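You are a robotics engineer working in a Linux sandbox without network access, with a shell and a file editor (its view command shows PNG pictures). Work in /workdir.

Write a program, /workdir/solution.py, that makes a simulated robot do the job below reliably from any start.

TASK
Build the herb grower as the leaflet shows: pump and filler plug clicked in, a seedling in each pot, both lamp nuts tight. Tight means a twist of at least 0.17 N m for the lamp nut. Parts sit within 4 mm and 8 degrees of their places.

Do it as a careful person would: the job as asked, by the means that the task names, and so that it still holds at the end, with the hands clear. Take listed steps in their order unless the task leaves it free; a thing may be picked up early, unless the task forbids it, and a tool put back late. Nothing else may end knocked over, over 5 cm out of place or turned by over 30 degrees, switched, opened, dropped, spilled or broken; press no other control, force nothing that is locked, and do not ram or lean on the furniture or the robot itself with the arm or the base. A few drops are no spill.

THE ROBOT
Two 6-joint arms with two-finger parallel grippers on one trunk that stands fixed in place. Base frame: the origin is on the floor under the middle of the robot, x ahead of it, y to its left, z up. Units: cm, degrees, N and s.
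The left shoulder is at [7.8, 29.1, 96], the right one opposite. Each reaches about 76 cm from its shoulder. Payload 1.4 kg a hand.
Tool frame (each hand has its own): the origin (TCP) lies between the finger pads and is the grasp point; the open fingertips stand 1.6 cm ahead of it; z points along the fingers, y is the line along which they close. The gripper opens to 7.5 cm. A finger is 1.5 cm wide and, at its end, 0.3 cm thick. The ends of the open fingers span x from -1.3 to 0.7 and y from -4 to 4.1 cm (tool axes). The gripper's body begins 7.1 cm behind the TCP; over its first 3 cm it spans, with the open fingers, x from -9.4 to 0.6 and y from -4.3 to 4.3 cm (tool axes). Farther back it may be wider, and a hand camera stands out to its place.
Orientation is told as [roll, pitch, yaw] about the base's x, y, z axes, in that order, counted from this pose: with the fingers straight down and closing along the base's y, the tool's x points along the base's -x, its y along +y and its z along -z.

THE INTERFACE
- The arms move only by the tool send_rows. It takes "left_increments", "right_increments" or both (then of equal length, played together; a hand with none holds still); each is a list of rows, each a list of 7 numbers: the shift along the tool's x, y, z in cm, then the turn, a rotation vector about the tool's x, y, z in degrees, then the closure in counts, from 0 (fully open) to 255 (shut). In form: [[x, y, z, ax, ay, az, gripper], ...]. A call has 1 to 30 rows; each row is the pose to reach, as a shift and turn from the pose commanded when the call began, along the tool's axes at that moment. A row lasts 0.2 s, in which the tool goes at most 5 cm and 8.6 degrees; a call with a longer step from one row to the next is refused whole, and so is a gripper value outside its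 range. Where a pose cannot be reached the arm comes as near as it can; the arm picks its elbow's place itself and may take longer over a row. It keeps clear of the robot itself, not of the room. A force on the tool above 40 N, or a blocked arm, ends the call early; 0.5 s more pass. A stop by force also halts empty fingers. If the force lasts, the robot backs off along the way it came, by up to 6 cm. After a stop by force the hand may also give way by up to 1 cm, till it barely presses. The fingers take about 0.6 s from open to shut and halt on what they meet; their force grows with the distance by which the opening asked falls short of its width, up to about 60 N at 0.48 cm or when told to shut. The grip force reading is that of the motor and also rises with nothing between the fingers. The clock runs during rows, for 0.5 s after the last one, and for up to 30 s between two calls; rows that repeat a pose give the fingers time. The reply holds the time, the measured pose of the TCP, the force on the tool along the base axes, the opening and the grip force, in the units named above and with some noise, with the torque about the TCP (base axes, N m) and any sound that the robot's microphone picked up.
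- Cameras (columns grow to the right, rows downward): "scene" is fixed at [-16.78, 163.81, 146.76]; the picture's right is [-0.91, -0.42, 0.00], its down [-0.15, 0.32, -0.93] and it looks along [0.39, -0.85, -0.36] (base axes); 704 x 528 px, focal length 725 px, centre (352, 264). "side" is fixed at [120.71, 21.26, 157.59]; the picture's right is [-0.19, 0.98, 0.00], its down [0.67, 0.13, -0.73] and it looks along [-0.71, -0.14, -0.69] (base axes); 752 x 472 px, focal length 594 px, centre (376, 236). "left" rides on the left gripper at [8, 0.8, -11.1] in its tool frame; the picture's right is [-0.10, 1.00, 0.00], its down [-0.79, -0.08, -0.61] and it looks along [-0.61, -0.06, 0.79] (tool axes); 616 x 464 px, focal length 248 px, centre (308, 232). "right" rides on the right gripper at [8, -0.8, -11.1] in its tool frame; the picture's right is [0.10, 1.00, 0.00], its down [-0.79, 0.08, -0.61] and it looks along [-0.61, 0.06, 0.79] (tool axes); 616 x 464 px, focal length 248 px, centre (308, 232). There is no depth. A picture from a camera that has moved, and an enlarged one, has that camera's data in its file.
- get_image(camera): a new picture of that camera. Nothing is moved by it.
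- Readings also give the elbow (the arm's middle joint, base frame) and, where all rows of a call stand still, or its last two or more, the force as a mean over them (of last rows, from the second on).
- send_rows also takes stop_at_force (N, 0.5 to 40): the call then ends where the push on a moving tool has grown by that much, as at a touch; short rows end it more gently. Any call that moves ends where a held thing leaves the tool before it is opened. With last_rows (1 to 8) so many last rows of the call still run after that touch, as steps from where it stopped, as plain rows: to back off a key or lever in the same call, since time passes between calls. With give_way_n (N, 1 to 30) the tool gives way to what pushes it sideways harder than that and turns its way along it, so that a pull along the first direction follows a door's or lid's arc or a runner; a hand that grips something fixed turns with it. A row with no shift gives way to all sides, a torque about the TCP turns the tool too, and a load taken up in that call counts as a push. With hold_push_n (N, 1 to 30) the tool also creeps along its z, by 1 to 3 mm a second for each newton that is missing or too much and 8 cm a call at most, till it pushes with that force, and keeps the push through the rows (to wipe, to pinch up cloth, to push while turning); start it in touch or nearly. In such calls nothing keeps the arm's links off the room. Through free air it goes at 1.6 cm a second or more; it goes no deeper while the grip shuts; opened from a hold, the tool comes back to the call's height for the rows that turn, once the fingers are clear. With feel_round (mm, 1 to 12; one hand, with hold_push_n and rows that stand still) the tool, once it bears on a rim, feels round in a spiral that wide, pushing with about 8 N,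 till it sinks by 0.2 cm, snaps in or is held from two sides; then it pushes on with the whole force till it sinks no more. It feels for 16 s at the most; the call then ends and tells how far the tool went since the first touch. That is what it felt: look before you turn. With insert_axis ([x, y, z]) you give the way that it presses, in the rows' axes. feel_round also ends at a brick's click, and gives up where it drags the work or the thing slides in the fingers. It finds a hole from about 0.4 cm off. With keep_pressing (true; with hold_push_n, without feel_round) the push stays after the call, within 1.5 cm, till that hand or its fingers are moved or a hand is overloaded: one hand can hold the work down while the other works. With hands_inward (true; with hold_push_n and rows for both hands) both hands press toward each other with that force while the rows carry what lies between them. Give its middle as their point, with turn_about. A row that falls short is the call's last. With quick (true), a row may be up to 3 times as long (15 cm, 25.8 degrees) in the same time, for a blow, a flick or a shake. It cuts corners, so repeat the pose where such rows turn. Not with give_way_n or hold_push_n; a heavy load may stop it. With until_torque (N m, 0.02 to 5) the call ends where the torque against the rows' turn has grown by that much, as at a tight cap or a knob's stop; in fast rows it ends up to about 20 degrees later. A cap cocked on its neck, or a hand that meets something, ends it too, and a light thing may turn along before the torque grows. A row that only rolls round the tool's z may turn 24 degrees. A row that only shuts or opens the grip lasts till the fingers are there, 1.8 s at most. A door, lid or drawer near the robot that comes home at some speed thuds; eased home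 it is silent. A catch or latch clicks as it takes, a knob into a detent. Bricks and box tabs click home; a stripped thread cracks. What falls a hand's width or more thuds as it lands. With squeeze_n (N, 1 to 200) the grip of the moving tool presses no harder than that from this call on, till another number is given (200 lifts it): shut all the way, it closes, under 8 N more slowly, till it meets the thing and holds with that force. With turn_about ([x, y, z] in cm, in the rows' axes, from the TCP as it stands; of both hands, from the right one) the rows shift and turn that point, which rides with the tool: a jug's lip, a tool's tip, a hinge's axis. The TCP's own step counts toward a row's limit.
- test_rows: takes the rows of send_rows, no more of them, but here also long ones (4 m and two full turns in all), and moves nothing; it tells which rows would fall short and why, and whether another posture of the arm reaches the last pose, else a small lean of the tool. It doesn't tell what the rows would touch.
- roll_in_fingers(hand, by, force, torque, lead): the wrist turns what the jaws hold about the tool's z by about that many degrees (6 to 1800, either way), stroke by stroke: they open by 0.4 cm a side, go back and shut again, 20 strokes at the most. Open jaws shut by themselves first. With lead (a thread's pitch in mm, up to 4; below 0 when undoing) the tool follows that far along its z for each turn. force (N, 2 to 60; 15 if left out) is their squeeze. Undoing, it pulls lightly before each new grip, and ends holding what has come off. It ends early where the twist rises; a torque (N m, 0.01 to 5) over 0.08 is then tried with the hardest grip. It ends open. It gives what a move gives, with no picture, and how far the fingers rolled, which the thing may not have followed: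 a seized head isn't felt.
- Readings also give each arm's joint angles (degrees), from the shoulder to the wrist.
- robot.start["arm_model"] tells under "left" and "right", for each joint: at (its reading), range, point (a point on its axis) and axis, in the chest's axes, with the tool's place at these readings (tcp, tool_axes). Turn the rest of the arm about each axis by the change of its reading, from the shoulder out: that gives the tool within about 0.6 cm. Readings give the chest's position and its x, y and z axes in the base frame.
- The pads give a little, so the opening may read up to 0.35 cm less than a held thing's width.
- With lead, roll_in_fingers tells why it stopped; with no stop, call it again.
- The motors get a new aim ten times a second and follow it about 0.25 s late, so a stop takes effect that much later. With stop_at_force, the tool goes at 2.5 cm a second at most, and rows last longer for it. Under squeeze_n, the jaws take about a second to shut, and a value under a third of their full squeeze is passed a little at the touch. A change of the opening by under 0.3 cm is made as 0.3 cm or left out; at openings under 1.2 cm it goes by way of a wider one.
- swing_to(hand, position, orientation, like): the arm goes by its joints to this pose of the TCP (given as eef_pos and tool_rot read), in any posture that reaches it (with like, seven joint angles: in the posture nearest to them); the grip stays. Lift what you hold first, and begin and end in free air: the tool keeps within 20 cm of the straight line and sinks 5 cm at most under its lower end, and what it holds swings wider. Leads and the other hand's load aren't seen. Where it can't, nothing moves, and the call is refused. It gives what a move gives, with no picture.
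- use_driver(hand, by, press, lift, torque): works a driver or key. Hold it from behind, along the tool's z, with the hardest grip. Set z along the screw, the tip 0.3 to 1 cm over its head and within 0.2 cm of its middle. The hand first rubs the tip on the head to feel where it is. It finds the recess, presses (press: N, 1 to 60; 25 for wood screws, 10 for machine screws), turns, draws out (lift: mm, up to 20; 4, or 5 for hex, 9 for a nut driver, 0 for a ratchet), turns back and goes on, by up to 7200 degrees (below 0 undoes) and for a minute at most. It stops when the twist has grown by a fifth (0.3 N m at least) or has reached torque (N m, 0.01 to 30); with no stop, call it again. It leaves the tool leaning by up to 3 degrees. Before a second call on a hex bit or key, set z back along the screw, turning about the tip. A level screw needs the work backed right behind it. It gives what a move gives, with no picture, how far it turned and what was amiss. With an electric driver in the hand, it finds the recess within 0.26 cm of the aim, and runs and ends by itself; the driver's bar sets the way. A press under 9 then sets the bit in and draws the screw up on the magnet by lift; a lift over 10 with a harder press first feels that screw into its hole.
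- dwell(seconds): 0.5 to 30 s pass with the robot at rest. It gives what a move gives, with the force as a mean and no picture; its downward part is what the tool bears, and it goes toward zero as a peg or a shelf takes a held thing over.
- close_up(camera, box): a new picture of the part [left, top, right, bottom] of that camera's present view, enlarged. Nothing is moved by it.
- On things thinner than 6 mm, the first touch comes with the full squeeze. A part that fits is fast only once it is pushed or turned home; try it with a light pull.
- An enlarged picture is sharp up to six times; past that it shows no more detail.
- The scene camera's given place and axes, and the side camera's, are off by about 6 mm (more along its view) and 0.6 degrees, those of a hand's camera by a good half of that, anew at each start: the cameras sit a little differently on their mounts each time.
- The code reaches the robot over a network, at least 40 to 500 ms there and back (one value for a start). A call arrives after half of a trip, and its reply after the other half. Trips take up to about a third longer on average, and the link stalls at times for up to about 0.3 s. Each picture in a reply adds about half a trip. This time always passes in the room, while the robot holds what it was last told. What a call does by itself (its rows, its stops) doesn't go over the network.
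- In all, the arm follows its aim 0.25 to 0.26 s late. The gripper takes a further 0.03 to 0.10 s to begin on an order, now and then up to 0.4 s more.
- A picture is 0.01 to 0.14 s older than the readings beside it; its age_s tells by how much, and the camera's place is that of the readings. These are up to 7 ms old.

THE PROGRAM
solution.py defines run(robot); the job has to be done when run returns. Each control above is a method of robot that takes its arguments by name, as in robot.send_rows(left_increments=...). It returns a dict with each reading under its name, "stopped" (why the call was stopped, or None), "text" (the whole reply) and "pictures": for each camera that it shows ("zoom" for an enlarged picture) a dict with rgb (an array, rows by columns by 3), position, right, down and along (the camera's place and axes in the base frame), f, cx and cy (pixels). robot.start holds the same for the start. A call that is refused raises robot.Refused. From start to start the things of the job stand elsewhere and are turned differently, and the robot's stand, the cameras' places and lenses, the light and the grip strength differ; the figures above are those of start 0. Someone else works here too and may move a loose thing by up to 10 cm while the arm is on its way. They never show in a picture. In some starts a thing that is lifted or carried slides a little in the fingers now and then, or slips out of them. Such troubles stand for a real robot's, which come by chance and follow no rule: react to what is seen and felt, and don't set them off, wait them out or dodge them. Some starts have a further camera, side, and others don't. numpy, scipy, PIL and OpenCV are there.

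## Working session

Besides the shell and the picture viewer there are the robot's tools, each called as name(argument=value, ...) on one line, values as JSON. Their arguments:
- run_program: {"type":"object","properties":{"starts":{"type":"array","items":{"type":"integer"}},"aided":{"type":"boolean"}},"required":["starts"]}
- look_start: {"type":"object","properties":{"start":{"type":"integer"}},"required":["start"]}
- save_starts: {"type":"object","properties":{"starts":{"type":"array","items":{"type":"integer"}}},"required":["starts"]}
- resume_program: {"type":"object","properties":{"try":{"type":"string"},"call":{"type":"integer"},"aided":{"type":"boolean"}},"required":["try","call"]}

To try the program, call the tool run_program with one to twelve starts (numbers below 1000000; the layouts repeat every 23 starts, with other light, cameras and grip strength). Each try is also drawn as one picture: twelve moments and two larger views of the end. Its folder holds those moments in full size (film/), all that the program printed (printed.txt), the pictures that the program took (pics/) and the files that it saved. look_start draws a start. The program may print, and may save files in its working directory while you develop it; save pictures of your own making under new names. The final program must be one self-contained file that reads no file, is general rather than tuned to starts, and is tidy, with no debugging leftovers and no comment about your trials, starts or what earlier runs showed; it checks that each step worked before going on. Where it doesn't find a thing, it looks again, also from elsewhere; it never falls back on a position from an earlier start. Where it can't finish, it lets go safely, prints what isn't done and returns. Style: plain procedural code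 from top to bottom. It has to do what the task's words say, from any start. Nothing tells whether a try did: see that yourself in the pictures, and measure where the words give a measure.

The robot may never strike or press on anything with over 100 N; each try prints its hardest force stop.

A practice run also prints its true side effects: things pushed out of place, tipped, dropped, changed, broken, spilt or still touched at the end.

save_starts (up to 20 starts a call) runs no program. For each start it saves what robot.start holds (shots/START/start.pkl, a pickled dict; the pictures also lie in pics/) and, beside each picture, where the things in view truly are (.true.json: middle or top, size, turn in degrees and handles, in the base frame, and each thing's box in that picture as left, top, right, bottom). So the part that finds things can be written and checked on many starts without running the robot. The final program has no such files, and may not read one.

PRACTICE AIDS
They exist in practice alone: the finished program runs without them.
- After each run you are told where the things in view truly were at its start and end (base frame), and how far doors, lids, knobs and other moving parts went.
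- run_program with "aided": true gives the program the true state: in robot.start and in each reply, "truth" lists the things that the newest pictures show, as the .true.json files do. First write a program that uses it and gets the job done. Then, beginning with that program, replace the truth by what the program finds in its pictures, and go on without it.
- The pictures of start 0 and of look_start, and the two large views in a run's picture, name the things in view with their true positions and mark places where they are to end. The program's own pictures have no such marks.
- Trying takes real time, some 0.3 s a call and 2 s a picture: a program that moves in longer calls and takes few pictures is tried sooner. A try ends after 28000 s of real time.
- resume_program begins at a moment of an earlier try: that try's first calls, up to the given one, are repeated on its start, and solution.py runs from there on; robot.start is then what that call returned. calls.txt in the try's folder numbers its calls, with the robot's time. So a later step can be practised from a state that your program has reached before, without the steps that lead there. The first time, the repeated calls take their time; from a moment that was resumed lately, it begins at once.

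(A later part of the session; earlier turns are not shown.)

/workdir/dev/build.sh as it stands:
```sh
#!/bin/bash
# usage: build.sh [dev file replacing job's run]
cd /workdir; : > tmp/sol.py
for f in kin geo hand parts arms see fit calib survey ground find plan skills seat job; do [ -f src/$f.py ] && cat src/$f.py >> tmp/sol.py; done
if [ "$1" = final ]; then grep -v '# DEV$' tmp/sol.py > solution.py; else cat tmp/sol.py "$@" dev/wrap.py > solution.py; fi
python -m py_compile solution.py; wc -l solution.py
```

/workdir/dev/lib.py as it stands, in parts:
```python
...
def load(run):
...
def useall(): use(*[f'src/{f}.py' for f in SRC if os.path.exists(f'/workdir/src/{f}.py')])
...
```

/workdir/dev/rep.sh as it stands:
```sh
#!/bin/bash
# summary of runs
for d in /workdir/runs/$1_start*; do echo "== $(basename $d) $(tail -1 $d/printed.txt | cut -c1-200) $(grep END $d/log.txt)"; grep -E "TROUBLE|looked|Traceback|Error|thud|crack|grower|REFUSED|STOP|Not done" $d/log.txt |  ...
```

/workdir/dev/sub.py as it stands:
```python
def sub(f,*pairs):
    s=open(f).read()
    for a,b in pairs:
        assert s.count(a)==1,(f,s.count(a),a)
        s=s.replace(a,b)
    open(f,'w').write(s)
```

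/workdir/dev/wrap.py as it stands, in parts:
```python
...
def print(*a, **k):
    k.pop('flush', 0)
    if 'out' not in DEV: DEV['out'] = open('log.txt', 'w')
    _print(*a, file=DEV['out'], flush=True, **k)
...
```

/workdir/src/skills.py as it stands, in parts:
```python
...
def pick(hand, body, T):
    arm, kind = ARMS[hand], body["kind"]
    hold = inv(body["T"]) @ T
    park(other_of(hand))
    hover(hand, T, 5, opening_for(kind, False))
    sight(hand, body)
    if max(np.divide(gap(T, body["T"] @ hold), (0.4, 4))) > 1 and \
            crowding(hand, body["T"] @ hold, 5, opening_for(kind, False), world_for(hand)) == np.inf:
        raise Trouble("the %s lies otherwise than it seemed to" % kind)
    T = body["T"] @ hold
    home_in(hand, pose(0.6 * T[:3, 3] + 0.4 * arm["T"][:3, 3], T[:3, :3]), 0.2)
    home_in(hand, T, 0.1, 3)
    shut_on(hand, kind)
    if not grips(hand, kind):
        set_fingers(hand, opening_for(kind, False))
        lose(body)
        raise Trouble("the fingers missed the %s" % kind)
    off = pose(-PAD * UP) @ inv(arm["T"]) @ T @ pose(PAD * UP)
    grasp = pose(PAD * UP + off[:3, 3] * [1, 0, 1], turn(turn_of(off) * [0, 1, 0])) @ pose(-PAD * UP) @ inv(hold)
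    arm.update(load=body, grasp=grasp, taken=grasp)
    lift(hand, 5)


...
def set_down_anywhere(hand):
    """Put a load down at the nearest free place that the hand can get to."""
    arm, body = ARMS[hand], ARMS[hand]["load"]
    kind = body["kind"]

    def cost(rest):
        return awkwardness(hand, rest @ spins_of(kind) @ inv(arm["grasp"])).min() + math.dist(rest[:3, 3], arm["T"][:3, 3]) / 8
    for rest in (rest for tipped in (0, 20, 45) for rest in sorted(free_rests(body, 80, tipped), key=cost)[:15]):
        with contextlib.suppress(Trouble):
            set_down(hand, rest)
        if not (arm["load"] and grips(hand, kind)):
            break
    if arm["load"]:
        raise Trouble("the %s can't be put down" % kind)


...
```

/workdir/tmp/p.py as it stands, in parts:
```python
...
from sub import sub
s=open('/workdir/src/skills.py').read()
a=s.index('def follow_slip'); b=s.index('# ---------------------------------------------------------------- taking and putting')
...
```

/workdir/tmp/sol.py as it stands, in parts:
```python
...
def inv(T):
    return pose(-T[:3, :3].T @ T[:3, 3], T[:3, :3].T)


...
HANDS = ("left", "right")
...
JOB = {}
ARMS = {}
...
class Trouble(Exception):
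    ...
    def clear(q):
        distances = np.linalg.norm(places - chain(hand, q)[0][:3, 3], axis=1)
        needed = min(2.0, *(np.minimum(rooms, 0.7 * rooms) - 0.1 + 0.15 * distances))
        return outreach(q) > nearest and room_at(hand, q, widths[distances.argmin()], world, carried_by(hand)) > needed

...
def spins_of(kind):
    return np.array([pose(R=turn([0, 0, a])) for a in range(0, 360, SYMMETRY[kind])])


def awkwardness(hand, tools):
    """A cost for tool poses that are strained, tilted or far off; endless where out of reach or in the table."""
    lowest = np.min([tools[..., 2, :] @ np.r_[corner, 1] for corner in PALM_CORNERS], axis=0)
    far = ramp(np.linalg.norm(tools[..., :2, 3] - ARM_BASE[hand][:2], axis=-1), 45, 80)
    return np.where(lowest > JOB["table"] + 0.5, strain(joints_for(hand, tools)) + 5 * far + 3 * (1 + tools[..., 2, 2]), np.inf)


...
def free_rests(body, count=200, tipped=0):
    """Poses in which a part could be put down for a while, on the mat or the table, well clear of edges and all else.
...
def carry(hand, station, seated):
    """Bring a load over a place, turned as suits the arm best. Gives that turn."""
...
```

```bash
cd /workdir && cat dev/t34.py; cat > dev/t39.py <<'EOF'
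# rests for the held part: t39.py state.pkl
from lib import *
import time
useall()
say=lambda *a:0
for f in sys.argv[1:]:
    J,A=pickle.load(open(f,'rb')); JOB.clear(); JOB.update(J); ARMS.update(A)
    hand=[h for h in HANDS if ARMS[h]['load']][0]; arm=ARMS[hand]; body=arm['load']; kind=body['kind']
    def cost(rest): return awkwardness(hand, rest @ spins_of(kind) @ inv(arm["grasp"])).min() + math.dist(rest[:3, 3], arm["T"][:3, 3]) / 8
    hover=lambda *a:0
    for tipped in (0,20):
        t=time.time(); R=sorted(free_rests(body,80,tipped),key=cost); ok=[]
        for r in R[:15]:
            try: carry(hand,r,False); ok.append(1)
            except Trouble as e: ok.append(0)
        print(f[-28:],kind,hand,tipped,len(R),sum(np.isfinite(cost(r)) for r in R),ok,round(time.time()-t,1))
EOF
export OMP_NUM_THREADS=1; python dev/t39.py runs/mock0/state_235.pkl; for k in deck bar; do python dev/t39.py $(for d in runs/050_start*; do n=$(grep "kept holding $k" $d/log.txt | head -1 | sed 's/\[//; s/ .*//'); echo $d/state_$n.pkl; done); done
```

```text
from lib import *
useall()
def say(*a): print(*a)
def truly(*a): return ''
J,A=pickle.load(open(sys.argv[1],'rb')); JOB.update(J); ARMS.update(A)
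kind,host,seat,put=steps_left()[0]; seat=host['T']@seat; print(kind,seat[:3,3])
for b in [b for b in of_kind(kind) if 'seat' not in b]:
    print(kind,middle_of(b),b['T'][:3,2],b['square'],[(o['kind'],round(float(room_of([b],world_of([o],[]),9)),1)) for o in JOB['scene'] if o is not b and room_of([b],world_of([o],[]),9)<8])
    for i in range(int(sys.argv[2])):
        t=time.time(); p=plan_moves(b,seat,free_rests(b) if i else []); print('  plan',p and (p[0],p[1][:3,2],p[3]),time.time()-t)
ns/050_start22/state_151.pkl deck left 0 1 0 [0] 1.8
ns/050_start22/state_151.pkl deck left 20 32 0 [0, 0, 0, 0, 0, 0, 0, 0, 0, 0, 0, 0, 0, 0, 0] 1.7
ns/050_start23/state_146.pkl deck left 0 0 0 [] 1.8
ns/050_start23/state_146.pkl deck left 20 22 2 [1, 1, 0, 0, 0, 0, 0, 0, 0, 0, 0, 0, 0, 0, 0] 1.6
ns/050_start24/state_155.pkl deck left 0 7 0 [0, 0, 0, 0, 0, 0, 0] 1.7
ns/050_start24/state_155.pkl deck left 20 37 5 [0, 1, 0, 0, 0, 0, 0, 0, 0, 0, 0, 0, 0, 0, 0] 1.9
ns/050_start25/state_170.pkl deck left 0 1 0 [0] 1.8
ns/050_start25/state_170.pkl deck left 20 33 0 [0, 0, 0, 0, 0, 0, 0, 0, 0, 0, 0, 0, 0, 0, 0] 1.8
ns/050_start26/state_159.pkl deck left 0 5 1 [1, 0, 0, 0, 0] 1.5
ns/050_start26/state_159.pkl deck left 20 21 3 [0, 1, 1, 0, 0, 0, 0, 0, 0, 0, 0, 0, 0, 0, 0] 1.6
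ns/050_start29/state_157.pkl deck left 0 2 0 [0, 0] 1.7
ns/050_start29/state_157.pkl deck left 20 44 7 [1, 1, 0, 1, 1, 0, 1, 0, 0, 0, 0, 0, 0, 0, 0] 2.0
ns/050_start36/state_162.pkl deck left 0 4 0 [0, 0, 0, 0] 1.6
ns/050_start36/state_162.pkl deck left 20 29 1 [1, 0, 0, 0, 0, 0, 0, 0, 0, 0, 0, 0, 0, 0, 0] 1.7
ns/050_start38/state_155.pkl deck left 0 2 0 [0, 0] 1.7
ns/050_start38/state_155.pkl deck left 20 34 2 [1, 1, 0, 0, 0, 0, 0, 0, 0, 0, 0, 0, 0, 0, 0] 1.9
ns/050_start39/state_153.pkl deck left 0 4 1 [1, 0, 0, 0] 1.9
ns/050_start39/state_153.pkl deck left 20 43 2 [1, 1, 0, 0, 0, 0, 0, 0, 0, 0, 0, 0, 0, 0, 0] 1.6
ns/050_start40/state_158.pkl deck left 0 10 1 [1, 0, 0, 0, 0, 0, 0, 0, 0, 0] 1.8
ns/050_start40/state_158.pkl deck left 20 32 1 [1, 0, 0, 0, 0, 0, 0, 0, 0, 0, 0, 0, 0, 0, 0] 2.0
ns/050_start41/state_162.pkl deck left 0 0 0 [] 1.9
ns/050_start41/state_162.pkl deck left 20 25 0 [0, 0, 0, 0, 0, 0, 0, 0, 0, 0, 0, 0, 0, 0, 0] 2.0
ns/050_start44/state_160.pkl deck left 0 2 0 [0, 0] 1.8
ns/050_start44/state_160.pkl deck left 20 10 0 [0, 0, 0, 0, 0, 0, 0, 0, 0, 0] 1.7
ns/050_start22/state_572.pkl bar right 0 65 16 [1, 1, 0, 0, 0, 1, 1, 0, 1, 1, 1, 1, 1, 1, 1] 1.8
ns/050_start22/state_572.pkl bar right 20 80 21 [1, 1, 1, 1, 0, 1, 1, 1, 1, 1, 1, 1, 1, 1, 1] 1.4
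ns/050_start23/state_520.pkl bar right 0 70 26 [0, 1, 1, 1, 1, 1, 1, 1, 1, 1, 1, 1, 1, 1, 1] 2.0
ns/050_start23/state_520.pkl bar right 20 80 21 [1, 1, 1, 1, 1, 1, 1, 1, 1, 1, 1, 1, 1, 1, 1] 1.3
ns/050_start24/state_542.pkl bar right 0 49 5 [1, 1, 1, 0, 0, 0, 0, 0, 0, 0, 0, 0, 0, 0, 0] 1.7
ns/050_start24/state_542.pkl bar right 20 80 16 [1, 1, 1, 1, 1, 1, 1, 1, 1, 1, 1, 1, 1, 1, 1] 1.8
ns/050_start25/state_532.pkl bar right 0 78 25 [1, 1, 1, 1, 1, 1, 1, 1, 1, 1, 1, 1, 1, 1, 1] 2.0
ns/050_start25/state_532.pkl bar right 20 80 16 [1, 1, 1, 1, 1, 1, 1, 1, 1, 1, 1, 1, 1, 1, 1] 1.3
ns/050_start26/state_519.pkl bar right 0 38 0 [0, 0, 0, 0, 0, 0, 0, 0, 0, 0, 0, 0, 0, 0, 0] 1.2
ns/050_start26/state_519.pkl bar right 20 80 3 [1, 1, 1, 0, 0, 0, 0, 0, 0, 0, 0, 0, 0, 0, 0] 1.1
ns/050_start29/state_536.pkl bar right 0 63 0 [0, 0, 0, 0, 0, 0, 0, 0, 0, 0, 0, 0, 0, 0, 0] 1.3
ns/050_start29/state_536.pkl bar right 20 80 2 [1, 1, 0, 0, 0, 0, 0, 0, 0, 0, 0, 0, 0, 0, 0] 1.3
ns/050_start36/state_524.pkl bar right 0 51 1 [0, 0, 0, 0, 0, 0, 0, 0, 0, 0, 0, 0, 0, 0, 0] 1.8
ns/050_start36/state_524.pkl bar right 20 80 15 [1, 1, 1, 1, 1, 1, 1, 1, 1, 1, 1, 1, 1, 1, 1] 1.4
ns/050_start38/state_528.pkl bar right 0 59 12 [1, 1, 1, 1, 1, 1, 1, 1, 1, 1, 1, 1, 0, 0, 0] 1.9
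ns/050_start38/state_528.pkl bar right 20 80 17 [1, 1, 0, 1, 1, 1, 1, 1, 1, 1, 1, 1, 1, 1, 1] 1.3
ns/050_start39/state_552.pkl bar right 0 80 35 [1, 1, 1, 1, 1, 1, 1, 1, 1, 1, 1, 1, 1, 1, 1] 1.9
ns/050_start39/state_552.pkl bar right 20 80 18 [1, 1, 1, 1, 1, 1, 1, 1, 1, 1, 1, 1, 1, 1, 1] 1.3
ns/050_start40/state_550.pkl bar right 0 73 25 [1, 1, 1, 1, 1, 1, 1, 1, 1, 1, 1, 1, 1, 1, 1] 1.9
ns/050_start40/state_550.pkl bar right 20 80 14 [1, 1, 1, 1, 1, 1, 1, 1, 1, 1, 1, 1, 1, 1, 0] 1.5
ns/050_start41/state_511.pkl bar right 0 64 20 [1, 1, 1, 1, 1, 1, 1, 1, 1, 1, 1, 1, 1, 1, 1] 2.1
ns/050_start41/state_511.pkl bar right 20 80 17 [1, 1, 1, 1, 1, 1, 1, 1, 1, 1, 1, 1, 1, 1, 1] 1.0
ns/050_start44/state_521.pkl bar left 0 54 7 [1, 1, 1, 1, 1, 1, 0, 0, 0, 0, 0, 0, 0, 0, 0] 2.1
ns/050_start44/state_521.pkl bar left 20 80 6 [1, 1, 1, 1, 1, 0, 0, 0, 0, 0, 0, 0, 0, 0, 0] 1.5Traceback (most recent call last):
  File "/workdir/dev/t39.py", line 7, in <module>
    J,A=pickle.load(open(f,'rb')); JOB.clear(); JOB.update(J); ARMS.update(A)
                    ~~~~^^^^^^^^
FileNotFoundError: [Errno 2] No such file or directory: 'runs/mock0/state_235.pkl'
```

```bash
cd /workdir/dev && python - <<'EOF'
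from sub import sub
sub('/workdir/src/skills.py',
 ('''    arm.update(load=body, grasp=grasp, taken=grasp)''','''    arm.update(load=body, grasp=grasp, taken=grasp, sources=[body["T"]] if body["square"] else [])'''),
 ('''    """Put a load down at the nearest free place that the hand can get to."""''',
  '''    """Put a load down at the nearest free place that the hand can get to, else where it came from, else with one edge first."""'''),
 ('''key=cost)[:15]):''','''key=cost)[:15] + arm["sources"]):'''))
EOF
cd /workdir && dev/build.sh && rm -rf runs/050_*/film
```

```text
2511 solution.py
```

run_program(starts=[27,28,30,31,32,33,34,35,37,42,43,69], aided=true)

```text
start 27: the program ran to its end; ended at 1927 s after 970 calls; force stops 0; side effects: none; picture: runs/051_start27/film.png
truly, at the start (base frame, cm): grower tank middle [52.0, 7.5, 77.9], turned -90.0 degrees; pot deck middle [64.5, 34.5, 76.4], turned -90.0 degrees; grow pot middle [44.6, 46.5, 77.0], turned -27.0 degrees; seedling plug middle [61.4, -40.1, 75.5], turned 8.0 degrees; grow pot middle [46.9, 37.0, 77.0], turned -83.0 degrees; seedling plug middle [54.9, -42.3, 77.3], turned -169.0 degrees; grow pot middle [34.5, 16.4, 75.8], turned -133.0 degrees; seedling plug middle [53.9, -15.5, 78.2], turned 88.0 degrees; grow pot middle [41.1, 28.7, 77.0], turned -135.0 degrees; seedling plug middle [49.1, -39.8, 77.3], turned -64.0 degrees; lamp post middle [60.6, -22.5, 76.4], turned -90.0 degrees; lamp post middle [60.6, -29.0, 76.4], turned -90.0 degrees; lamp bar middle [66.8, 0.0, 75.7], turned -90.0 degrees; water pump middle [47.2, 54.7, 75.3], turned 113.0 degrees; filler plug middle [41.4, 39.3, 75.8], turned -17.0 degrees; lamp nut middle [50.3, -33.9, 75.5],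 turned -179.0 degrees
truly, at the end (base frame, cm): grower tank middle [52.0, 7.5, 77.9], turned -90.0 degrees; pot deck middle [52.0, 7.5, 81.7], turned -90.0 degrees; grow pot middle [52.0, 2.3, 80.2], turned -44.0 degrees; seedling plug middle [52.1, -3.0, 81.8], turned 149.0 degrees; grow pot middle [52.1, -3.1, 80.2], turned -82.0 degrees; seedling plug middle [52.1, 2.2, 81.8], turned -99.0 degrees; grow pot middle [52.0, 12.6, 80.2], turned 108.0 degrees; seedling plug middle [52.1, 12.6, 81.8], turned 88.0 degrees; grow pot middle [51.9, 18.0, 80.2], turned -123.0 degrees; seedling plug middle [51.9, 18.1, 81.8], turned 7.0 degrees; lamp post middle [52.0, 22.7, 85.9], turned -95.0 degrees; lamp post middle [51.9, -7.7, 85.9], turned -95.0 degrees; lamp bar middle [52.0, 7.4, 93.1], turned -90.0 degrees; water pump middle [52.0, 7.5, 77.9], turned -177.0 degrees; filler plug middle [52.0, 7.5, 83.6], turned 89.0 degrees; lamp nut middle [52.0, 22.7, 94.2], turned 61.0 degrees
real 3422 s, cpu 365 s, 503 MB

start 28: the program ran to its end; ended at 1665 s after 785 calls; force stops 0; side effects: none; picture: runs/051_start28/film.png
truly, at the start (base frame, cm): grower tank middle [35.0, 45.6, 77.9], turned -45.0 degrees; pot deck middle [24.7, 73.5, 76.4], turned -45.0 degrees; grow pot middle [-2.8, 66.7, 77.0], turned 30.0 degrees; seedling plug middle [41.3, 22.5, 78.2], turned -148.0 degrees; grow pot middle [17.9, 66.7, 77.0], turned 70.0 degrees; seedling plug middle [70.0, 13.4, 77.3], turned -148.0 degrees; grow pot middle [20.3, 38.4, 76.1], turned -172.0 degrees; seedling plug middle [74.3, 23.1, 77.3], turned 11.0 degrees; grow pot middle [11.7, 52.6, 77.0], turned -105.0 degrees; seedling plug middle [66.9, 19.9, 78.2], turned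 -131.0 degrees; lamp post middle [62.3, 30.5, 76.4], turned -45.0 degrees; lamp post middle [66.9, 25.9, 76.4], turned -45.0 degrees; lamp bar middle [50.8, 50.8, 75.7], turned -45.0 degrees; water pump middle [-2.1, 78.1, 75.3], turned 124.0 degrees; filler plug middle [7.8, 63.9, 75.8], turned 21.0 degrees; lamp nut middle [57.0, 32.0, 75.5], turned -125.0 degrees
truly, at the end (base frame, cm): grower tank middle [35.0, 45.6, 77.9], turned -45.0 degrees; pot deck middle [35.0, 45.6, 81.7], turned -45.0 degrees; grow pot middle [38.7, 41.9, 80.2], turned -102.0 degrees; seedling plug middle [27.6, 53.3, 81.8], turned -102.0 degrees; grow pot middle [42.6, 38.1, 80.2], turned -53.0 degrees; seedling plug middle [38.7, 42.0, 81.8], turned -178.0 degrees; grow pot middle [31.3, 49.3, 80.2], turned -90.0 degrees; seedling plug middle [42.6, 38.1, 81.8], turned 95.0 degrees; grow pot middle [27.5, 53.2, 80.2], turned -57.0 degrees; seedling plug middle [31.2, 49.3, 81.8], turned -170.0 degrees; lamp post middle [24.3, 56.4, 85.9], turned 40.0 degrees; lamp post middle [45.7, 34.9, 85.9], turned -138.0 degrees; lamp bar middle [35.0, 45.7, 93.1], turned 135.0 degrees; water pump middle [35.0, 45.6, 77.9], turned 58.0 degrees; filler plug middle [35.0, 45.6, 83.6], turned 23.0 degrees; lamp nut middle [24.3, 56.3, 94.2], turned -176.0 degrees
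real 3192 s, cpu 398 s, 338 MB

start 30: the program ran to its end; ended at 1451 s after 791 calls; force stops 0; side effects: none; picture: runs/051_start30/film.png
truly, at the start (base frame, cm): grower tank middle [52.0, 17.5, 77.9], turned -90.0 degrees; pot deck middle [64.5, 44.5, 76.4], turned -90.0 degrees; grow pot middle [46.2, 66.1, 76.1], turned 25.0 degrees; seedling plug middle [37.1, -25.7, 77.3], turned -137.0 degrees; grow pot middle [49.4, 51.5, 77.0], turned 52.0 degrees; seedling plug middle [63.1, -26.0, 77.3], turned -39.0 degrees; grow pot middle [52.5, 44.1, 77.0], turned -79.0 degrees; seedling plug middle [54.4, -5.0, 78.2], turned -87.0 degrees; grow pot middle [35.6, 16.2, 75.8], turned 101.0 degrees; seedling plug middle [50.4, -33.6, 77.3], turned -8.0 degrees; lamp post middle [60.6, -12.5, 76.4], turned -90.0 degrees; lamp post middle [60.6, -19.0, 76.4], turned -90.0 degrees; lamp bar middle [66.8, 10.0, 75.7], turned -90.0 degrees; water pump middle [41.6, 57.4, 76.2], turned -142.0 degrees; filler plug middle [37.1, 46.3, 74.9], turned 78.0 degrees; lamp nut middle [56.1, -27.7, 74.6], turned -103.0 degrees
truly, at the end (base frame, cm): grower tank middle [52.0, 17.5, 77.9], turned -90.0 degrees; pot deck middle [52.0, 17.5, 81.7], turned -90.0 degrees; grow pot middle [52.0, 28.1, 80.2], turned -74.0 degrees; seedling plug middle [52.0, 22.9, 81.8], turned -98.0 degrees; grow pot middle [52.0, 7.0, 80.2], turned -27.0 degrees; seedling plug middle [52.0, 12.4, 81.8], turned 39.0 degrees; grow pot middle [52.0, 12.3, 80.2], turned -154.0 degrees; seedling plug middle [52.0, 28.0, 81.8], turned -2.0 degrees; grow pot middle [52.0, 22.8, 80.2], turned 144.0 degrees; seedling plug middle [51.9, 7.0, 81.8], turned 11.0 degrees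; lamp post middle [52.1, 32.7, 85.9], turned -94.0 degrees; lamp post middle [52.0, 2.3, 85.9], turned -5.0 degrees; lamp bar middle [51.9, 17.4, 93.1], turned -90.0 degrees; water pump middle [52.0, 17.5, 77.9], turned 1.0 degrees; filler plug middle [52.0, 17.5, 83.6], turned 117.0 degrees; lamp nut middle [52.0, 2.3, 94.2], turned -56.0 degrees
real 3080 s, cpu 341 s, 298 MB

start 31: the program ran to its end; ended at 1586 s after 778 calls; force stops 0; side effects: none; picture: runs/051_start31/film.png
truly, at the start (base frame, cm): grower tank middle [52.0, 17.5, 77.9], turned -90.0 degrees; pot deck middle [64.5, 44.5, 76.4], turned -90.0 degrees; grow pot middle [40.1, 65.3, 76.1], turned -12.0 degrees; seedling plug middle [44.6, -32.2, 77.3], turned 141.0 degrees; grow pot middle [55.3, 45.7, 77.0], turned -116.0 degrees; seedling plug middle [64.5, -25.8, 77.3], turned -85.0 degrees; grow pot middle [41.1, 32.5, 77.0], turned -118.0 degrees; seedling plug middle [52.3, -5.5, 78.2], turned -123.0 degrees; grow pot middle [35.7, 43.6, 75.8], turned 75.0 degrees; seedling plug middle [38.2, -29.9, 77.3], turned -33.0 degrees; lamp post middle [60.6, -12.5, 76.4], turned -90.0 degrees; lamp post middle [60.6, -19.0, 76.4], turned -90.0 degrees; lamp bar middle [66.8, 10.0, 75.7], turned -90.0 degrees; water pump middle [51.7, 63.3, 75.3], turned 84.0 degrees; filler plug middle [46.0, 47.5, 75.8], turned -90.0 degrees; lamp nut middle [40.0, -12.4, 75.5], turned 8.0 degrees
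truly, at the end (base frame, cm): grower tank middle [52.0, 17.5, 77.9], turned -90.0 degrees; pot deck middle [52.1, 17.5, 81.7], turned -90.0 degrees; grow pot middle [52.0, 12.2, 80.2], turned -91.0 degrees; seedling plug middle [52.0, 12.3, 81.8], turned -110.0 degrees; grow pot middle [52.1, 28.2, 80.2], turned 146.0 degrees; seedling plug middle [52.3, 7.0, 81.8], turned -33.0 degrees; grow pot middle [52.2, 7.0, 80.2], turned 155.0 degrees; seedling plug middle [52.1, 28.3, 81.8], turned -128.0 degrees; grow pot middle [52.1, 22.7, 80.2], turned -99.0 degrees; seedling plug middle [52.1, 22.6, 81.8], turned 50.0 degrees; lamp post middle [52.0, 32.7, 85.9], turned -95.0 degrees; lamp post middle [52.0, 2.3, 85.9], turned -95.0 degrees; lamp bar middle [52.0, 17.4, 93.1], turned -90.0 degrees; water pump middle [52.0, 17.5, 77.9], turned -14.0 degrees; filler plug middle [52.1, 17.5, 83.6], turned -113.0 degrees; lamp nut middle [52.0, 32.7, 94.2], turned 105.0 degrees
real 3156 s, cpu 405 s, 338 MB

start 32: the program ran to its end; ended at 1620 s after 882 calls; force stops 0; side effects: none; picture: runs/051_start32/film.png
truly, at the start (base frame, cm): grower tank middle [52.0, 17.5, 77.9], turned -90.0 degrees; pot deck middle [64.5, 44.5, 76.4], turned -90.0 degrees; grow pot middle [38.6, 62.8, 76.1], turned 116.0 degrees; seedling plug middle [39.2, -19.5, 78.2], turned -28.0 degrees; grow pot middle [54.0, 48.0, 77.0], turned -90.0 degrees; seedling plug middle [54.7, -22.8, 78.2], turned -92.0 degrees; grow pot middle [39.7, 16.0, 77.0], turned 60.0 degrees; seedling plug middle [38.1, -30.4, 77.3], turned 59.0 degrees; grow pot middle [34.7, 27.1, 75.8], turned 100.0 degrees; seedling plug middle [51.5, -29.8, 77.3], turned -74.0 degrees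; lamp post middle [60.6, -12.5, 76.4], turned -90.0 degrees; lamp post middle [60.6, -19.0, 76.4], turned -90.0 degrees; lamp bar middle [66.8, 10.0, 75.7], turned -90.0 degrees; water pump middle [34.5, 51.7, 75.3], turned -157.0 degrees; filler plug middle [44.2, 49.8, 75.8], turned -14.0 degrees; lamp nut middle [62.2, -22.6, 75.5], turned -109.0 degrees
truly, at the end (base frame, cm): grower tank middle [52.0, 17.5, 77.9], turned -90.0 degrees; pot deck middle [52.0, 17.4, 81.7], turned -91.0 degrees; grow pot middle [52.0, 12.1, 80.2], turned 19.0 degrees; seedling plug middle [52.2, 28.1, 81.8], turned -7.0 degrees; grow pot middle [52.1, 28.1, 80.2], turned -170.0 degrees; seedling plug middle [52.0, 6.8, 81.8], turned -82.0 degrees; grow pot middle [51.9, 6.8, 80.2], turned 49.0 degrees; seedling plug middle [52.1, 22.7, 81.8], turned 115.0 degrees; grow pot middle [52.0, 22.6, 80.2], turned -140.0 degrees; seedling plug middle [52.0, 12.1, 81.8], turned -62.0 degrees; lamp post middle [46.8, 32.0, 83.5], turned -88.0 degrees; lamp post middle [52.0, 2.5, 85.9], turned -90.0 degrees; lamp bar middle [50.0, 18.0, 91.9], turned -82.0 degrees; water pump middle [52.0, 17.5, 77.9], turned 20.0 degrees; filler plug middle [52.0, 17.4, 83.6], turned -93.0 degrees; lamp nut middle [62.2, -22.6, 75.5], turned -109.0 degrees
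real 3238 s, cpu 433 s, 313 MB

start 33: the program ran to its end; ended at 1369 s after 757 calls; force stops 0; side effects: none; picture: runs/051_start33/film.png
truly, at the start (base frame, cm): grower tank middle [52.0, 12.5, 77.9], turned -90.0 degrees; pot deck middle [64.5, 39.5, 76.4], turned -90.0 degrees; grow pot middle [41.7, 52.6, 77.0], turned 126.0 degrees; seedling plug middle [33.9, -21.0, 75.5], turned 94.0 degrees; grow pot middle [51.3, 44.5, 77.0], turned 101.0 degrees; seedling plug middle [49.7, -9.2, 78.2], turned 106.0 degrees; grow pot middle [54.0, 35.0, 77.0], turned -90.0 degrees; seedling plug middle [56.1, -8.5, 78.2], turned 64.0 degrees; grow pot middle [35.7, 34.9, 76.1], turned 77.0 degrees; seedling plug middle [34.0, -26.1, 75.5], turned -93.0 degrees; lamp post middle [60.6, -17.5, 76.4], turned -90.0 degrees; lamp post middle [60.6, -24.0, 76.4], turned -90.0 degrees; lamp bar middle [66.8, 5.0, 75.7], turned -90.0 degrees; water pump middle [53.8, 58.2, 75.3], turned -76.0 degrees; filler plug middle [41.6, 45.5, 75.8], turned 145.0 degrees; lamp nut middle [55.5, -37.7, 74.6], turned -50.0 degrees
truly, at the end (base frame, cm): grower tank middle [52.0, 12.5, 77.9], turned -90.0 degrees; pot deck middle [51.9, 12.5, 81.7], turned -90.0 degrees; grow pot middle [51.8, 7.2, 80.2], turned 18.0 degrees; seedling plug middle [51.8, 7.3, 81.8], turned -68.0 degrees; grow pot middle [51.9, 23.0, 80.2], turned 11.0 degrees; seedling plug middle [51.9, 22.9, 81.8], turned 124.0 degrees; grow pot middle [52.0, 17.8, 80.2], turned 177.0 degrees; seedling plug middle [52.0, 17.7, 81.8], turned 51.0 degrees; grow pot middle [51.9, 2.0, 80.2], turned 95.0 degrees; seedling plug middle [52.0, 2.1, 81.8], turned 32.0 degrees; lamp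 post middle [52.0, -2.7, 85.9], turned -95.0 degrees; lamp post middle [52.0, 27.7, 85.9], turned -95.0 degrees; lamp bar middle [52.1, 12.4, 93.1], turned -90.0 degrees; water pump middle [52.0, 12.5, 77.9], turned -117.0 degrees; filler plug middle [51.9, 12.5, 83.6], turned 126.0 degrees; lamp nut middle [52.0, -2.7, 94.2], turned -24.0 degrees
real 2894 s, cpu 353 s, 332 MB

start 34: the program ran to its end; ended at 1510 s after 808 calls; force stops 0; side effects: none; picture: runs/051_start34/film.png
truly, at the start (base frame, cm): grower tank middle [52.0, 7.5, 77.9], turned -90.0 degrees; pot deck middle [64.5, 34.5, 76.4], turned -90.0 degrees; grow pot middle [55.0, 48.2, 77.0], turned -57.0 degrees; seedling plug middle [40.7, -28.8, 78.2], turned 148.0 degrees; grow pot middle [54.0, 39.8, 77.0], turned -140.0 degrees; seedling plug middle [40.0, -33.7, 78.2], turned -6.0 degrees; grow pot middle [39.2, 25.0, 77.0], turned 110.0 degrees; seedling plug middle [36.2, -18.2, 77.3], turned 134.0 degrees; grow pot middle [40.3, 13.1, 77.0], turned -90.0 degrees; seedling plug middle [39.0, -40.4, 77.3], turned 99.0 degrees; lamp post middle [60.6, -22.5, 76.4], turned -90.0 degrees; lamp post middle [60.6, -29.0, 76.4], turned -90.0 degrees; lamp bar middle [66.8, 0.0, 75.7], turned -90.0 degrees; water pump middle [42.8, 45.7, 76.2], turned 143.0 degrees; filler plug middle [45.7, 39.9, 75.8], turned 43.0 degrees; lamp nut middle [53.5, -15.0, 75.5], turned -90.0 degrees
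truly, at the end (base frame, cm): grower tank middle [53.1, 7.6, 77.9], turned -95.0 degrees; pot deck middle [53.2, 7.6, 81.7], turned -95.0 degrees; grow pot middle [54.3, 18.0, 80.2], turned 161.0 degrees; seedling plug middle [53.8, 12.6, 81.8], turned -109.0 degrees; grow pot middle [53.7, 12.6, 80.2], turned 132.0 degrees; seedling plug middle [52.4, -2.9, 81.8], turned 83.0 degrees; grow pot middle [52.8, 2.5, 80.2], turned 110.0 degrees; seedling plug middle [54.4, 17.9, 81.8], turned 116.0 degrees; grow pot middle [52.3, -2.9, 80.2], turned 165.0 degrees; seedling plug middle [52.8, 2.4, 81.8], turned 100.0 degrees; lamp post middle [59.7, 24.8, 76.3], turned 77.0 degrees; lamp post middle [51.7, -7.4, 85.9], turned -95.0 degrees; lamp bar middle [56.9, 41.2, 76.8], turned 74.0 degrees; water pump middle [53.1, 7.6, 77.9], turned -95.0 degrees; filler plug middle [53.2, 7.6, 83.6], turned 161.0 degrees; lamp nut middle [55.6, -42.3, 74.6], turned -160.0 degrees
real 3044 s, cpu 460 s, 503 MB

start 35: the program ran to its end; ended at 1783 s after 963 calls; force stops 0; side effects: none; picture: runs/051_start35/film.png
truly, at the start (base frame, cm): grower tank middle [52.0, 7.5, 77.9], turned -90.0 degrees; pot deck middle [64.5, 34.5, 76.4], turned -90.0 degrees; grow pot middle [53.8, 49.0, 77.0], turned -82.0 degrees; seedling plug middle [55.9, -34.3, 78.2], turned -50.0 degrees; grow pot middle [54.2, 41.9, 77.0], turned -126.0 degrees; seedling plug middle [36.3, -22.8, 77.3], turned 45.0 degrees; grow pot middle [42.4, 19.1, 77.0], turned 158.0 degrees; seedling plug middle [65.4, -43.4, 75.5], turned 43.0 degrees; grow pot middle [55.8, 32.0, 77.0], turned 82.0 degrees; seedling plug middle [57.4, -37.9, 75.5], turned 153.0 degrees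; lamp post middle [60.6, -22.5, 76.4], turned -90.0 degrees; lamp post middle [60.6, -29.0, 76.4], turned -90.0 degrees; lamp bar middle [66.8, 0.0, 75.7], turned -90.0 degrees; water pump middle [49.1, 56.1, 75.3], turned 61.0 degrees; filler plug middle [46.0, 37.5, 75.8], turned -90.0 degrees; lamp nut middle [49.3, -41.4, 74.6], turned 124.0 degrees
truly, at the end (base frame, cm): grower tank middle [52.0, 7.5, 77.9], turned -90.0 degrees; pot deck middle [51.9, 7.4, 81.7], turned -90.0 degrees; grow pot middle [51.9, 18.1, 80.2], turned 178.0 degrees; seedling plug middle [51.7, 12.7, 81.8], turned 24.0 degrees; grow pot middle [51.9, 2.4, 80.2], turned 146.0 degrees; seedling plug middle [51.9, 18.2, 81.8], turned 66.0 degrees; grow pot middle [51.9, -3.2, 80.2], turned 132.0 degrees; seedling plug middle [51.9, -3.3, 81.8], turned -180.0 degrees; grow pot middle [51.8, 12.6, 80.2], turned 77.0 degrees; seedling plug middle [51.9, 2.5, 81.8], turned -36.0 degrees; lamp post middle [52.0, -7.8, 85.9], turned -93.0 degrees; lamp post middle [51.9, 22.7, 85.9], turned -95.0 degrees; lamp bar middle [52.0, 7.4, 93.1], turned -90.0 degrees; water pump middle [52.0, 7.5, 77.9], turned -74.0 degrees; filler plug middle [51.9, 7.4, 83.6], turned 158.0 degrees; lamp nut middle [51.9, 22.7, 94.2], turned 135.0 degrees
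real 3309 s, cpu 383 s, 523 MB

start 37: the program ran to its end; ended at 1311 s after 709 calls; force stops 0; side effects: none; picture: runs/051_start37/film.png
truly, at the start (base frame, cm): grower tank middle [52.0, 7.5, 77.9], turned -90.0 degrees; pot deck middle [64.5, 34.5, 76.4], turned -90.0 degrees; grow pot middle [45.5, 54.4, 76.1], turned 81.0 degrees; seedling plug middle [56.3, -40.7, 77.3], turned 6.0 degrees; grow pot middle [54.0, 38.0, 77.0], turned -90.0 degrees; seedling plug middle [63.7, -33.0, 78.2], turned 0.0 degrees; grow pot middle [36.2, 24.0, 76.1], turned -12.0 degrees; seedling plug middle [55.1, -32.7, 78.2], turned 180.0 degrees; grow pot middle [36.8, 33.4, 76.1], turned -173.0 degrees; seedling plug middle [37.8, -36.1, 77.3], turned 101.0 degrees; lamp post middle [60.6, -22.5, 76.4], turned -90.0 degrees; lamp post middle [60.6, -29.0, 76.4], turned -90.0 degrees; lamp bar middle [66.8, 0.0, 75.7], turned -90.0 degrees; water pump middle [42.1, 46.0, 76.2], turned 148.0 degrees; filler plug middle [46.6, 39.2, 75.8], turned -176.0 degrees; lamp nut middle [41.2, -18.0, 75.5], turned -68.0 degrees
truly, at the end (base frame, cm): grower tank middle [52.0, 7.5, 77.9], turned -90.0 degrees; pot deck middle [51.9, 7.4, 81.7], turned -90.0 degrees; grow pot middle [51.9, 12.6, 80.2], turned -17.0 degrees; seedling plug middle [51.9, 2.1, 81.8], turned 93.0 degrees; grow pot middle [52.0, 18.1, 80.2], turned -117.0 degrees; seedling plug middle [52.0, -3.2, 81.8], turned 27.0 degrees; grow pot middle [52.0, 2.1, 80.2], turned -19.0 degrees; seedling plug middle [51.9, 12.6, 81.8], turned -94.0 degrees; grow pot middle [51.9, -3.1, 80.2], turned 171.0 degrees; seedling plug middle [52.1, 18.1, 81.8], turned 107.0 degrees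; lamp post middle [52.0, 22.7, 85.9], turned -93.0 degrees; lamp post middle [52.0, -7.7, 85.9], turned -94.0 degrees; lamp bar middle [51.9, 7.6, 93.1], turned -90.0 degrees; water pump middle [52.0, 7.5, 77.9], turned 30.0 degrees; filler plug middle [51.9, 7.4, 83.6], turned 47.0 degrees; lamp nut middle [52.0, 22.7, 94.2], turned -44.0 degrees
real 2756 s, cpu 311 s, 312 MB

start 42: the program ran to its end; ended at 1115 s after 545 calls; force stops 0; side effects: none; picture: runs/051_start42/film.png
truly, at the start (base frame, cm): grower tank middle [52.0, 7.5, 77.9], turned -90.0 degrees; pot deck middle [64.5, 34.5, 76.4], turned -90.0 degrees; grow pot middle [43.3, 54.6, 76.1], turned 88.0 degrees; seedling plug middle [41.8, -43.3, 77.3], turned 122.0 degrees; grow pot middle [54.6, 35.8, 77.0], turned 103.0 degrees; seedling plug middle [37.3, -24.2, 77.3], turned -57.0 degrees; grow pot middle [42.5, 12.5, 77.0], turned -10.0 degrees; seedling plug middle [61.6, -40.1, 75.5], turned -171.0 degrees; grow pot middle [35.0, 27.0, 75.8], turned -77.0 degrees; seedling plug middle [51.0, -12.9, 78.2], turned -64.0 degrees; lamp post middle [60.6, -22.5, 76.4], turned -90.0 degrees; lamp post middle [60.6, -29.0, 76.4], turned -90.0 degrees; lamp bar middle [66.8, 0.0, 75.7], turned -90.0 degrees; water pump middle [53.6, 54.6, 75.3], turned -16.0 degrees; filler plug middle [37.9, 35.3, 75.0], turned 79.0 degrees; lamp nut middle [39.1, -34.0, 75.5], turned -127.0 degrees
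truly, at the end (base frame, cm): grower tank middle [56.0, 3.7, 77.9], turned -90.0 degrees; pot deck middle [55.9, 3.6, 81.7], turned -90.0 degrees; grow pot middle [56.0, -1.6, 80.2], turned 58.0 degrees; seedling plug middle [56.1, 8.9, 81.8], turned 114.0 degrees; grow pot middle [56.0, 8.8, 80.2], turned 13.0 degrees; seedling plug middle [55.8, 14.2, 81.8], turned -40.0 degrees; grow pot middle [56.0, -7.1, 80.2], turned -8.0 degrees; seedling plug middle [56.0, -7.1, 81.8], turned 28.0 degrees; grow pot middle [55.9, 14.3, 80.2], turned 5.0 degrees; seedling plug middle [56.0, -1.6, 81.8], turned -83.0 degrees; lamp post middle [56.0, 18.9, 85.9], turned -90.0 degrees; lamp post middle [56.0, -11.6, 85.9], turned -90.0 degrees; lamp bar middle [64.6, -0.1, 75.7], turned -98.0 degrees; water pump middle [56.0, 3.7, 77.9], turned -173.0 degrees; filler plug middle [55.9, 3.6, 83.6], turned 165.0 degrees; lamp nut middle [39.1, -34.0, 75.5], turned -127.0 degrees
real 2343 s, cpu 430 s, 324 MB

start 43: the program ran to its end; ended at 1634 s after 778 calls; force stops 0; side effects: none; picture: runs/051_start43/film.png
truly, at the start (base frame, cm): grower tank middle [52.0, 2.5, 77.9], turned -90.0 degrees; pot deck middle [64.5, 29.5, 76.4], turned -90.0 degrees; grow pot middle [47.1, 50.7, 76.1], turned -122.0 degrees; seedling plug middle [37.0, -36.3, 77.3], turned -39.0 degrees; grow pot middle [51.0, 36.6, 77.0], turned -116.0 degrees; seedling plug middle [52.5, -42.1, 77.3], turned -109.0 degrees; grow pot middle [47.6, 24.1, 77.0], turned 178.0 degrees; seedling plug middle [53.5, -19.5, 78.2], turned -54.0 degrees; grow pot middle [34.9, 13.4, 75.8], turned -91.0 degrees; seedling plug middle [58.6, -44.7, 77.3], turned 123.0 degrees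; lamp post middle [60.6, -27.5, 76.4], turned -90.0 degrees; lamp post middle [60.6, -34.0, 76.4], turned -90.0 degrees; lamp bar middle [66.8, -5.0, 75.7], turned -90.0 degrees; water pump middle [51.3, 43.1, 76.2], turned 17.0 degrees; filler plug middle [37.9, 32.5, 75.2], turned 101.0 degrees; lamp nut middle [41.2, -27.3, 75.5], turned 163.0 degrees
truly, at the end (base frame, cm): grower tank middle [53.3, 7.1, 77.9], turned -84.0 degrees; pot deck middle [53.2, 7.2, 81.7], turned -84.0 degrees; grow pot middle [52.6, 12.5, 80.2], turned 150.0 degrees; seedling plug middle [52.2, 17.7, 81.8], turned -32.0 degrees; grow pot middle [53.7, 2.0, 80.2], turned 161.0 degrees; seedling plug middle [52.6, 12.6, 81.8], turned -51.0 degrees; grow pot middle [54.4, -3.5, 80.2], turned 113.0 degrees; seedling plug middle [53.7, 2.1, 81.8], turned -41.0 degrees; grow pot middle [52.2, 17.6, 80.2], turned -30.0 degrees; seedling plug middle [54.3, -3.4, 81.8], turned -146.0 degrees; lamp post middle [51.7, 22.2, 85.9], turned -88.0 degrees; lamp post middle [54.9, -8.0, 85.9], turned -89.0 degrees; lamp bar middle [53.4, 7.0, 93.1], turned -84.0 degrees; water pump middle [53.3, 7.1, 77.9], turned 118.0 degrees; filler plug middle [53.2, 7.2, 83.6], turned -175.0 degrees; lamp nut middle [51.7, 22.2, 94.2], turned -134.0 degrees
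real 3376 s, cpu 564 s, 322 MB

start 69: the program ran to its end; ended at 1401 s after 720 calls; force stops 0; side effects: none; picture: runs/051_start69/film.png
truly, at the start (base frame, cm): grower tank middle [52.0, 12.5, 77.9], turned -90.0 degrees; pot deck middle [64.5, 39.5, 76.4], turned -90.0 degrees; grow pot middle [42.3, 58.2, 75.8], turned 177.0 degrees; seedling plug middle [41.0, -22.0, 78.2], turned -85.0 degrees; grow pot middle [54.0, 43.0, 77.0], turned -90.0 degrees; seedling plug middle [46.2, -14.8, 78.2], turned -53.0 degrees; grow pot middle [43.6, 36.9, 77.0], turned -158.0 degrees; seedling plug middle [37.6, -27.7, 77.3], turned -103.0 degrees; grow pot middle [42.2, 14.3, 77.0], turned -91.0 degrees; seedling plug middle [66.8, -31.1, 77.3], turned -44.0 degrees; lamp post middle [60.6, -17.5, 76.4], turned -90.0 degrees; lamp post middle [60.6, -24.0, 76.4], turned -90.0 degrees; lamp bar middle [66.8, 5.0, 75.7], turned -90.0 degrees; water pump middle [48.1, 51.5, 76.2], turned -147.0 degrees; filler plug middle [37.0, 44.8, 74.9], turned 141.0 degrees; lamp nut middle [57.6, -10.5, 75.5], turned -115.0 degrees
truly, at the end (base frame, cm): grower tank middle [52.0, 12.5, 77.9], turned -90.0 degrees; pot deck middle [52.0, 12.4, 81.7], turned -90.0 degrees; grow pot middle [52.0, 23.0, 80.2], turned 80.0 degrees; seedling plug middle [52.0, 17.6, 81.8], turned -66.0 degrees; grow pot middle [52.0, 17.7, 80.2], turned 173.0 degrees; seedling plug middle [52.1, 23.0, 81.8], turned -7.0 degrees; grow pot middle [52.0, 1.8, 80.2], turned 132.0 degrees; seedling plug middle [52.2, 7.4, 81.8], turned -24.0 degrees; grow pot middle [52.1, 7.3, 80.2], turned -91.0 degrees; seedling plug middle [52.0, 1.9, 81.8], turned -45.0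 degrees; lamp post middle [52.0, 27.7, 85.9], turned -95.0 degrees; lamp post middle [52.0, -2.7, 85.9], turned -95.0 degrees; lamp bar middle [51.9, 12.5, 93.1], turned -90.0 degrees; water pump middle [52.0, 12.5, 77.9], turned 89.0 degrees; filler plug middle [52.0, 12.4, 83.6], turned 16.0 degrees; lamp nut middle [52.0, -2.7, 94.2], turned -117.0 degrees
real 2796 s, cpu 343 s, 291 MB
```

```bash
cd /workdir; dev/rep.sh 051 150 14
```

```text
== 051_start27 real 3422 s, cpu 365 s, 503 MB [968 1926s] END 0
[195 402s] TROUBLE the pump doesn't go into its seat
[276 546s] TROUBLE the pump doesn't go into its seat
    STOP stopped in row 1 (right hand): the held thing left the tool; the commanded pose is now the measured one
    STOP stopped in row 1 (right hand): the held thing left the tool; the commanded pose is now the measured one
    STOP stopped in row 1 (right hand): the held thing left the tool; the commanded pose is now the measured one
== 051_start28 real 3192 s, cpu 398 s, 338 MB [783 1664s] END 0
[119 255s] TROUBLE the pump isn't where it was
[130 271s] looked 4 missing [] pump err [-0.07 -0.13  0.05] tilt 0.0/0
    STOP stopped in row 1 (left hand): the held thing left the tool; the commanded pose is now the measured one
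[477 980s] TROUBLE the post isn't where it was
[488 998s] looked 4 missing [] post err [-0.05 -0.27  0.81] tilt 90.0/90
[491 1020s] TROUBLE the post isn't where it was
[501 1036s] looked 4 missing [] post err [-0.05 -0.18  0.02] tilt 90.0/90
    STOP stopped in row 6 (left hand): the held thing left the tool; the commanded pose is now the measured one
[543 1132s] TROUBLE stopped in row 6 (left hand): the held thing left the tool; the commanded pose is now the measured one
[556 1150s] looked 4 missing [] bar err [-0.08  0.03 -0.01] tilt 0.0/0
== 051_start30 real 3080 s, cpu 341 s, 298 MB [789 1451s] END 0
    STOP stopped in row 1 (left hand): the held thing left the tool; the commanded pose is now the measured one
[285 509s] TROUBLE stopped in row 1 (left hand): the held thing left the tool; the commanded pose is now the measured one
    STOP stopped in row 6 (right hand): the held thing left the tool; the commanded pose is now the measured one
[346 607s] TROUBLE stopped in row 6 (right hand): the held thing left the tool; the commanded pose is now the measured one
[358 623s] looked 4 missing [] seedling err [ 0.06  0.02 -0.05] tilt 0.0/0
== 051_start31 real 3156 s, cpu 405 s, 338 MB [776 1586s] END 0
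[416 787s] TROUBLE the post isn't where it was
[426 801s] looked 4 missing [] post err [ 0.    0.2  -0.15] tilt 90.0/90
== 051_start32 real 3238 s, cpu 433 s, 313 MB [880 1620s] END 3
    STOP stopped in row 6 (left hand): the held thing left the tool; the commanded pose is now the measured one
[136 247s] TROUBLE stopped in row 6 (left hand): the held thing left the tool; the commanded pose is now the measured one
[148 263s] looked 4 missing [] deck err [ 0.03 -0.04 -0.01] tilt 0.0/0
    STOP stopped in row 1 (left hand): the held thing left the tool; the commanded pose is now the measured one
    STOP stopped in row 1 (right hand): the held thing left the tool; the commanded pose is now the measured one
[588 1014s] TROUBLE the bar doesn't go into its seat
[592 1018s] TROUBLE the bar can't be put there as it is held
[710 1251s] TROUBLE the nut doesn't run down its stud
[754 1322s] TROUBLE the nut doesn't sit on its seat
[762 1338s] TROUBLE the bar doesn't sit on its seat
[770 1356s] TROUBLE the post doesn't sit on its seat
[800 1418s] looked 13 missing ['nut'] post err [ 38.37 -46.12 -11.24] tilt 90.0/2
[800 1418s] TROUBLE no way was found to get the post to its seat
[825 1496s] looked 10 missing ['post', 'nut'] bar err [-0.   -0.24  0.05] tilt 10.4/10
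== 051_start33 real 2894 s, cpu 353 s, 332 MB [755 1369s] END 0
[82 161s] TROUBLE the pump isn't where it was
[91 170s] looked 4 missing [] pump err [-0.08  0.01  0.04] tilt 92.0/92
    STOP stopped in row 1 (left hand): the held thing left the tool; the commanded pose is now the measured one
    STOP stopped in row 1 (right hand): the held thing left the tool; the commanded pose is now the measured one
== 051_start34 real 3044 s, cpu 460 s, 503 MB [806 1510s] END 4
[550 987s] TROUBLE a pose is out of the right arm's reach
[677 1248s] TROUBLE the nut doesn't run down its stud
[692 1265s] TROUBLE the post isn't where it was
[704 1286s] TROUBLE the bar doesn't sit on its seat
[714 1308s] TROUBLE the post doesn't sit on its seat
[725 1327s] TROUBLE the seedling doesn't sit on its seat
    STOP stopped in row 21 (left hand): the held thing left the tool; the commanded pose is now the measured one
    #732 heard: thud, thud
[733 1349s] TROUBLE the nut can't be put down
[769 1407s] looked 15 missing ['bar', 'seedling'] nut err [-4.02 69.38  2.2 ] tilt 90.0/0
[769 1407s] TROUBLE the seedling can't be found
[805 1490s] looked 16 missing ['bar', 'seedling'] nut err [-4.02 69.38  2.2 ] tilt 90.0/0
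[805 1490s] TROUBLE the seedling can't be found
Not done: seedling, post, bar, nut, because the seedling can't be found.
== 051_start35 real 3309 s, cpu 383 s, 523 MB [961 1782s] END 0
[202 382s] TROUBLE the pump doesn't go into its seat
[277 510s] TROUBLE the pump doesn't go into its seat
    STOP stopped in row 1 (right hand): the held thing left the tool; the commanded pose is now the measured one
    STOP stopped in row 1 (right hand): the held thing left the tool; the commanded pose is now the measured one
== 051_start37 real 2756 s, cpu 311 s, 312 MB [707 1310s] END 0
    STOP stopped in row 1 (right hand): the held thing left the tool; the commanded pose is now the measured one
    STOP stopped in row 1 (right hand): the held thing left the tool; the commanded pose is now the measured one
== 051_start42 real 2343 s, cpu 430 s, 324 MB [543 1115s] END 3
[125 257s] TROUBLE the tank isn't where it was
[133 265s] grower 1323 [56.22  3.69] 1274 [56.23  3.77] 831 [56.75  2.61] 793 [56.41  4.94] 759 [57.71  4.68] 743 [58.05  3.98] 727 [57.4   3.57] 717 
[133 265s] TROUBLE the pump can't be put there as it is held
    STOP stopped in row 1 (left hand): the held thing left the tool; the commanded pose is now the measured one
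    STOP stopped in row 1 (right hand): the held thing left the tool; the commanded pose is now the measured one
[525 1008s] TROUBLE the bar can't be drawn nearer
[528 1020s] TROUBLE the bar can't be drawn nearer
[531 1034s] TROUBLE the bar can't be drawn nearer
[534 1048s] TROUBLE the bar can't be drawn nearer
[536 1048s] TROUBLE the bar can't be drawn nearer
[538 1048s] TROUBLE the bar can't be drawn nearer
[540 1048s] TROUBLE the bar can't be drawn nearer
[542 1048s] TROUBLE the bar can't be drawn nearer
Not done: bar, nut, because the bar can't be drawn nearer.
== 051_start43 real 3376 s, cpu 564 s, 322 MB [776 1633s] END 0
    STOP stopped in row 5 (left hand): the held thing left the tool; the commanded pose is now the measured one
[156 323s] TROUBLE stopped in row 5 (left hand): the held thing left the tool; the commanded pose is now the measured one
[169 350s] looked 4 missing [] deck err [-0.14  0.02 -0.12] tilt 0.0/0
[526 1044s] TROUBLE the tank isn't where it was
[535 1058s] grower 1934 [53.14  7.16] 1932 [53.15  7.16] 1932 [53.15  7.17] 1929 [53.15  7.17] 1918 [53.14  7.16] 1915 [53.14  7.16] 1903 [53.15  7.16
[535 1058s] TROUBLE the bar can't be put there as it is held
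== 051_start69 real 2796 s, cpu 343 s, 291 MB [718 1400s] END 0
    STOP stopped in row 1 (left hand): the held thing left the tool; the commanded pose is now the measured one
    STOP stopped in row 1 (right hand): the held thing left the tool; the commanded pose is now the measured one
```

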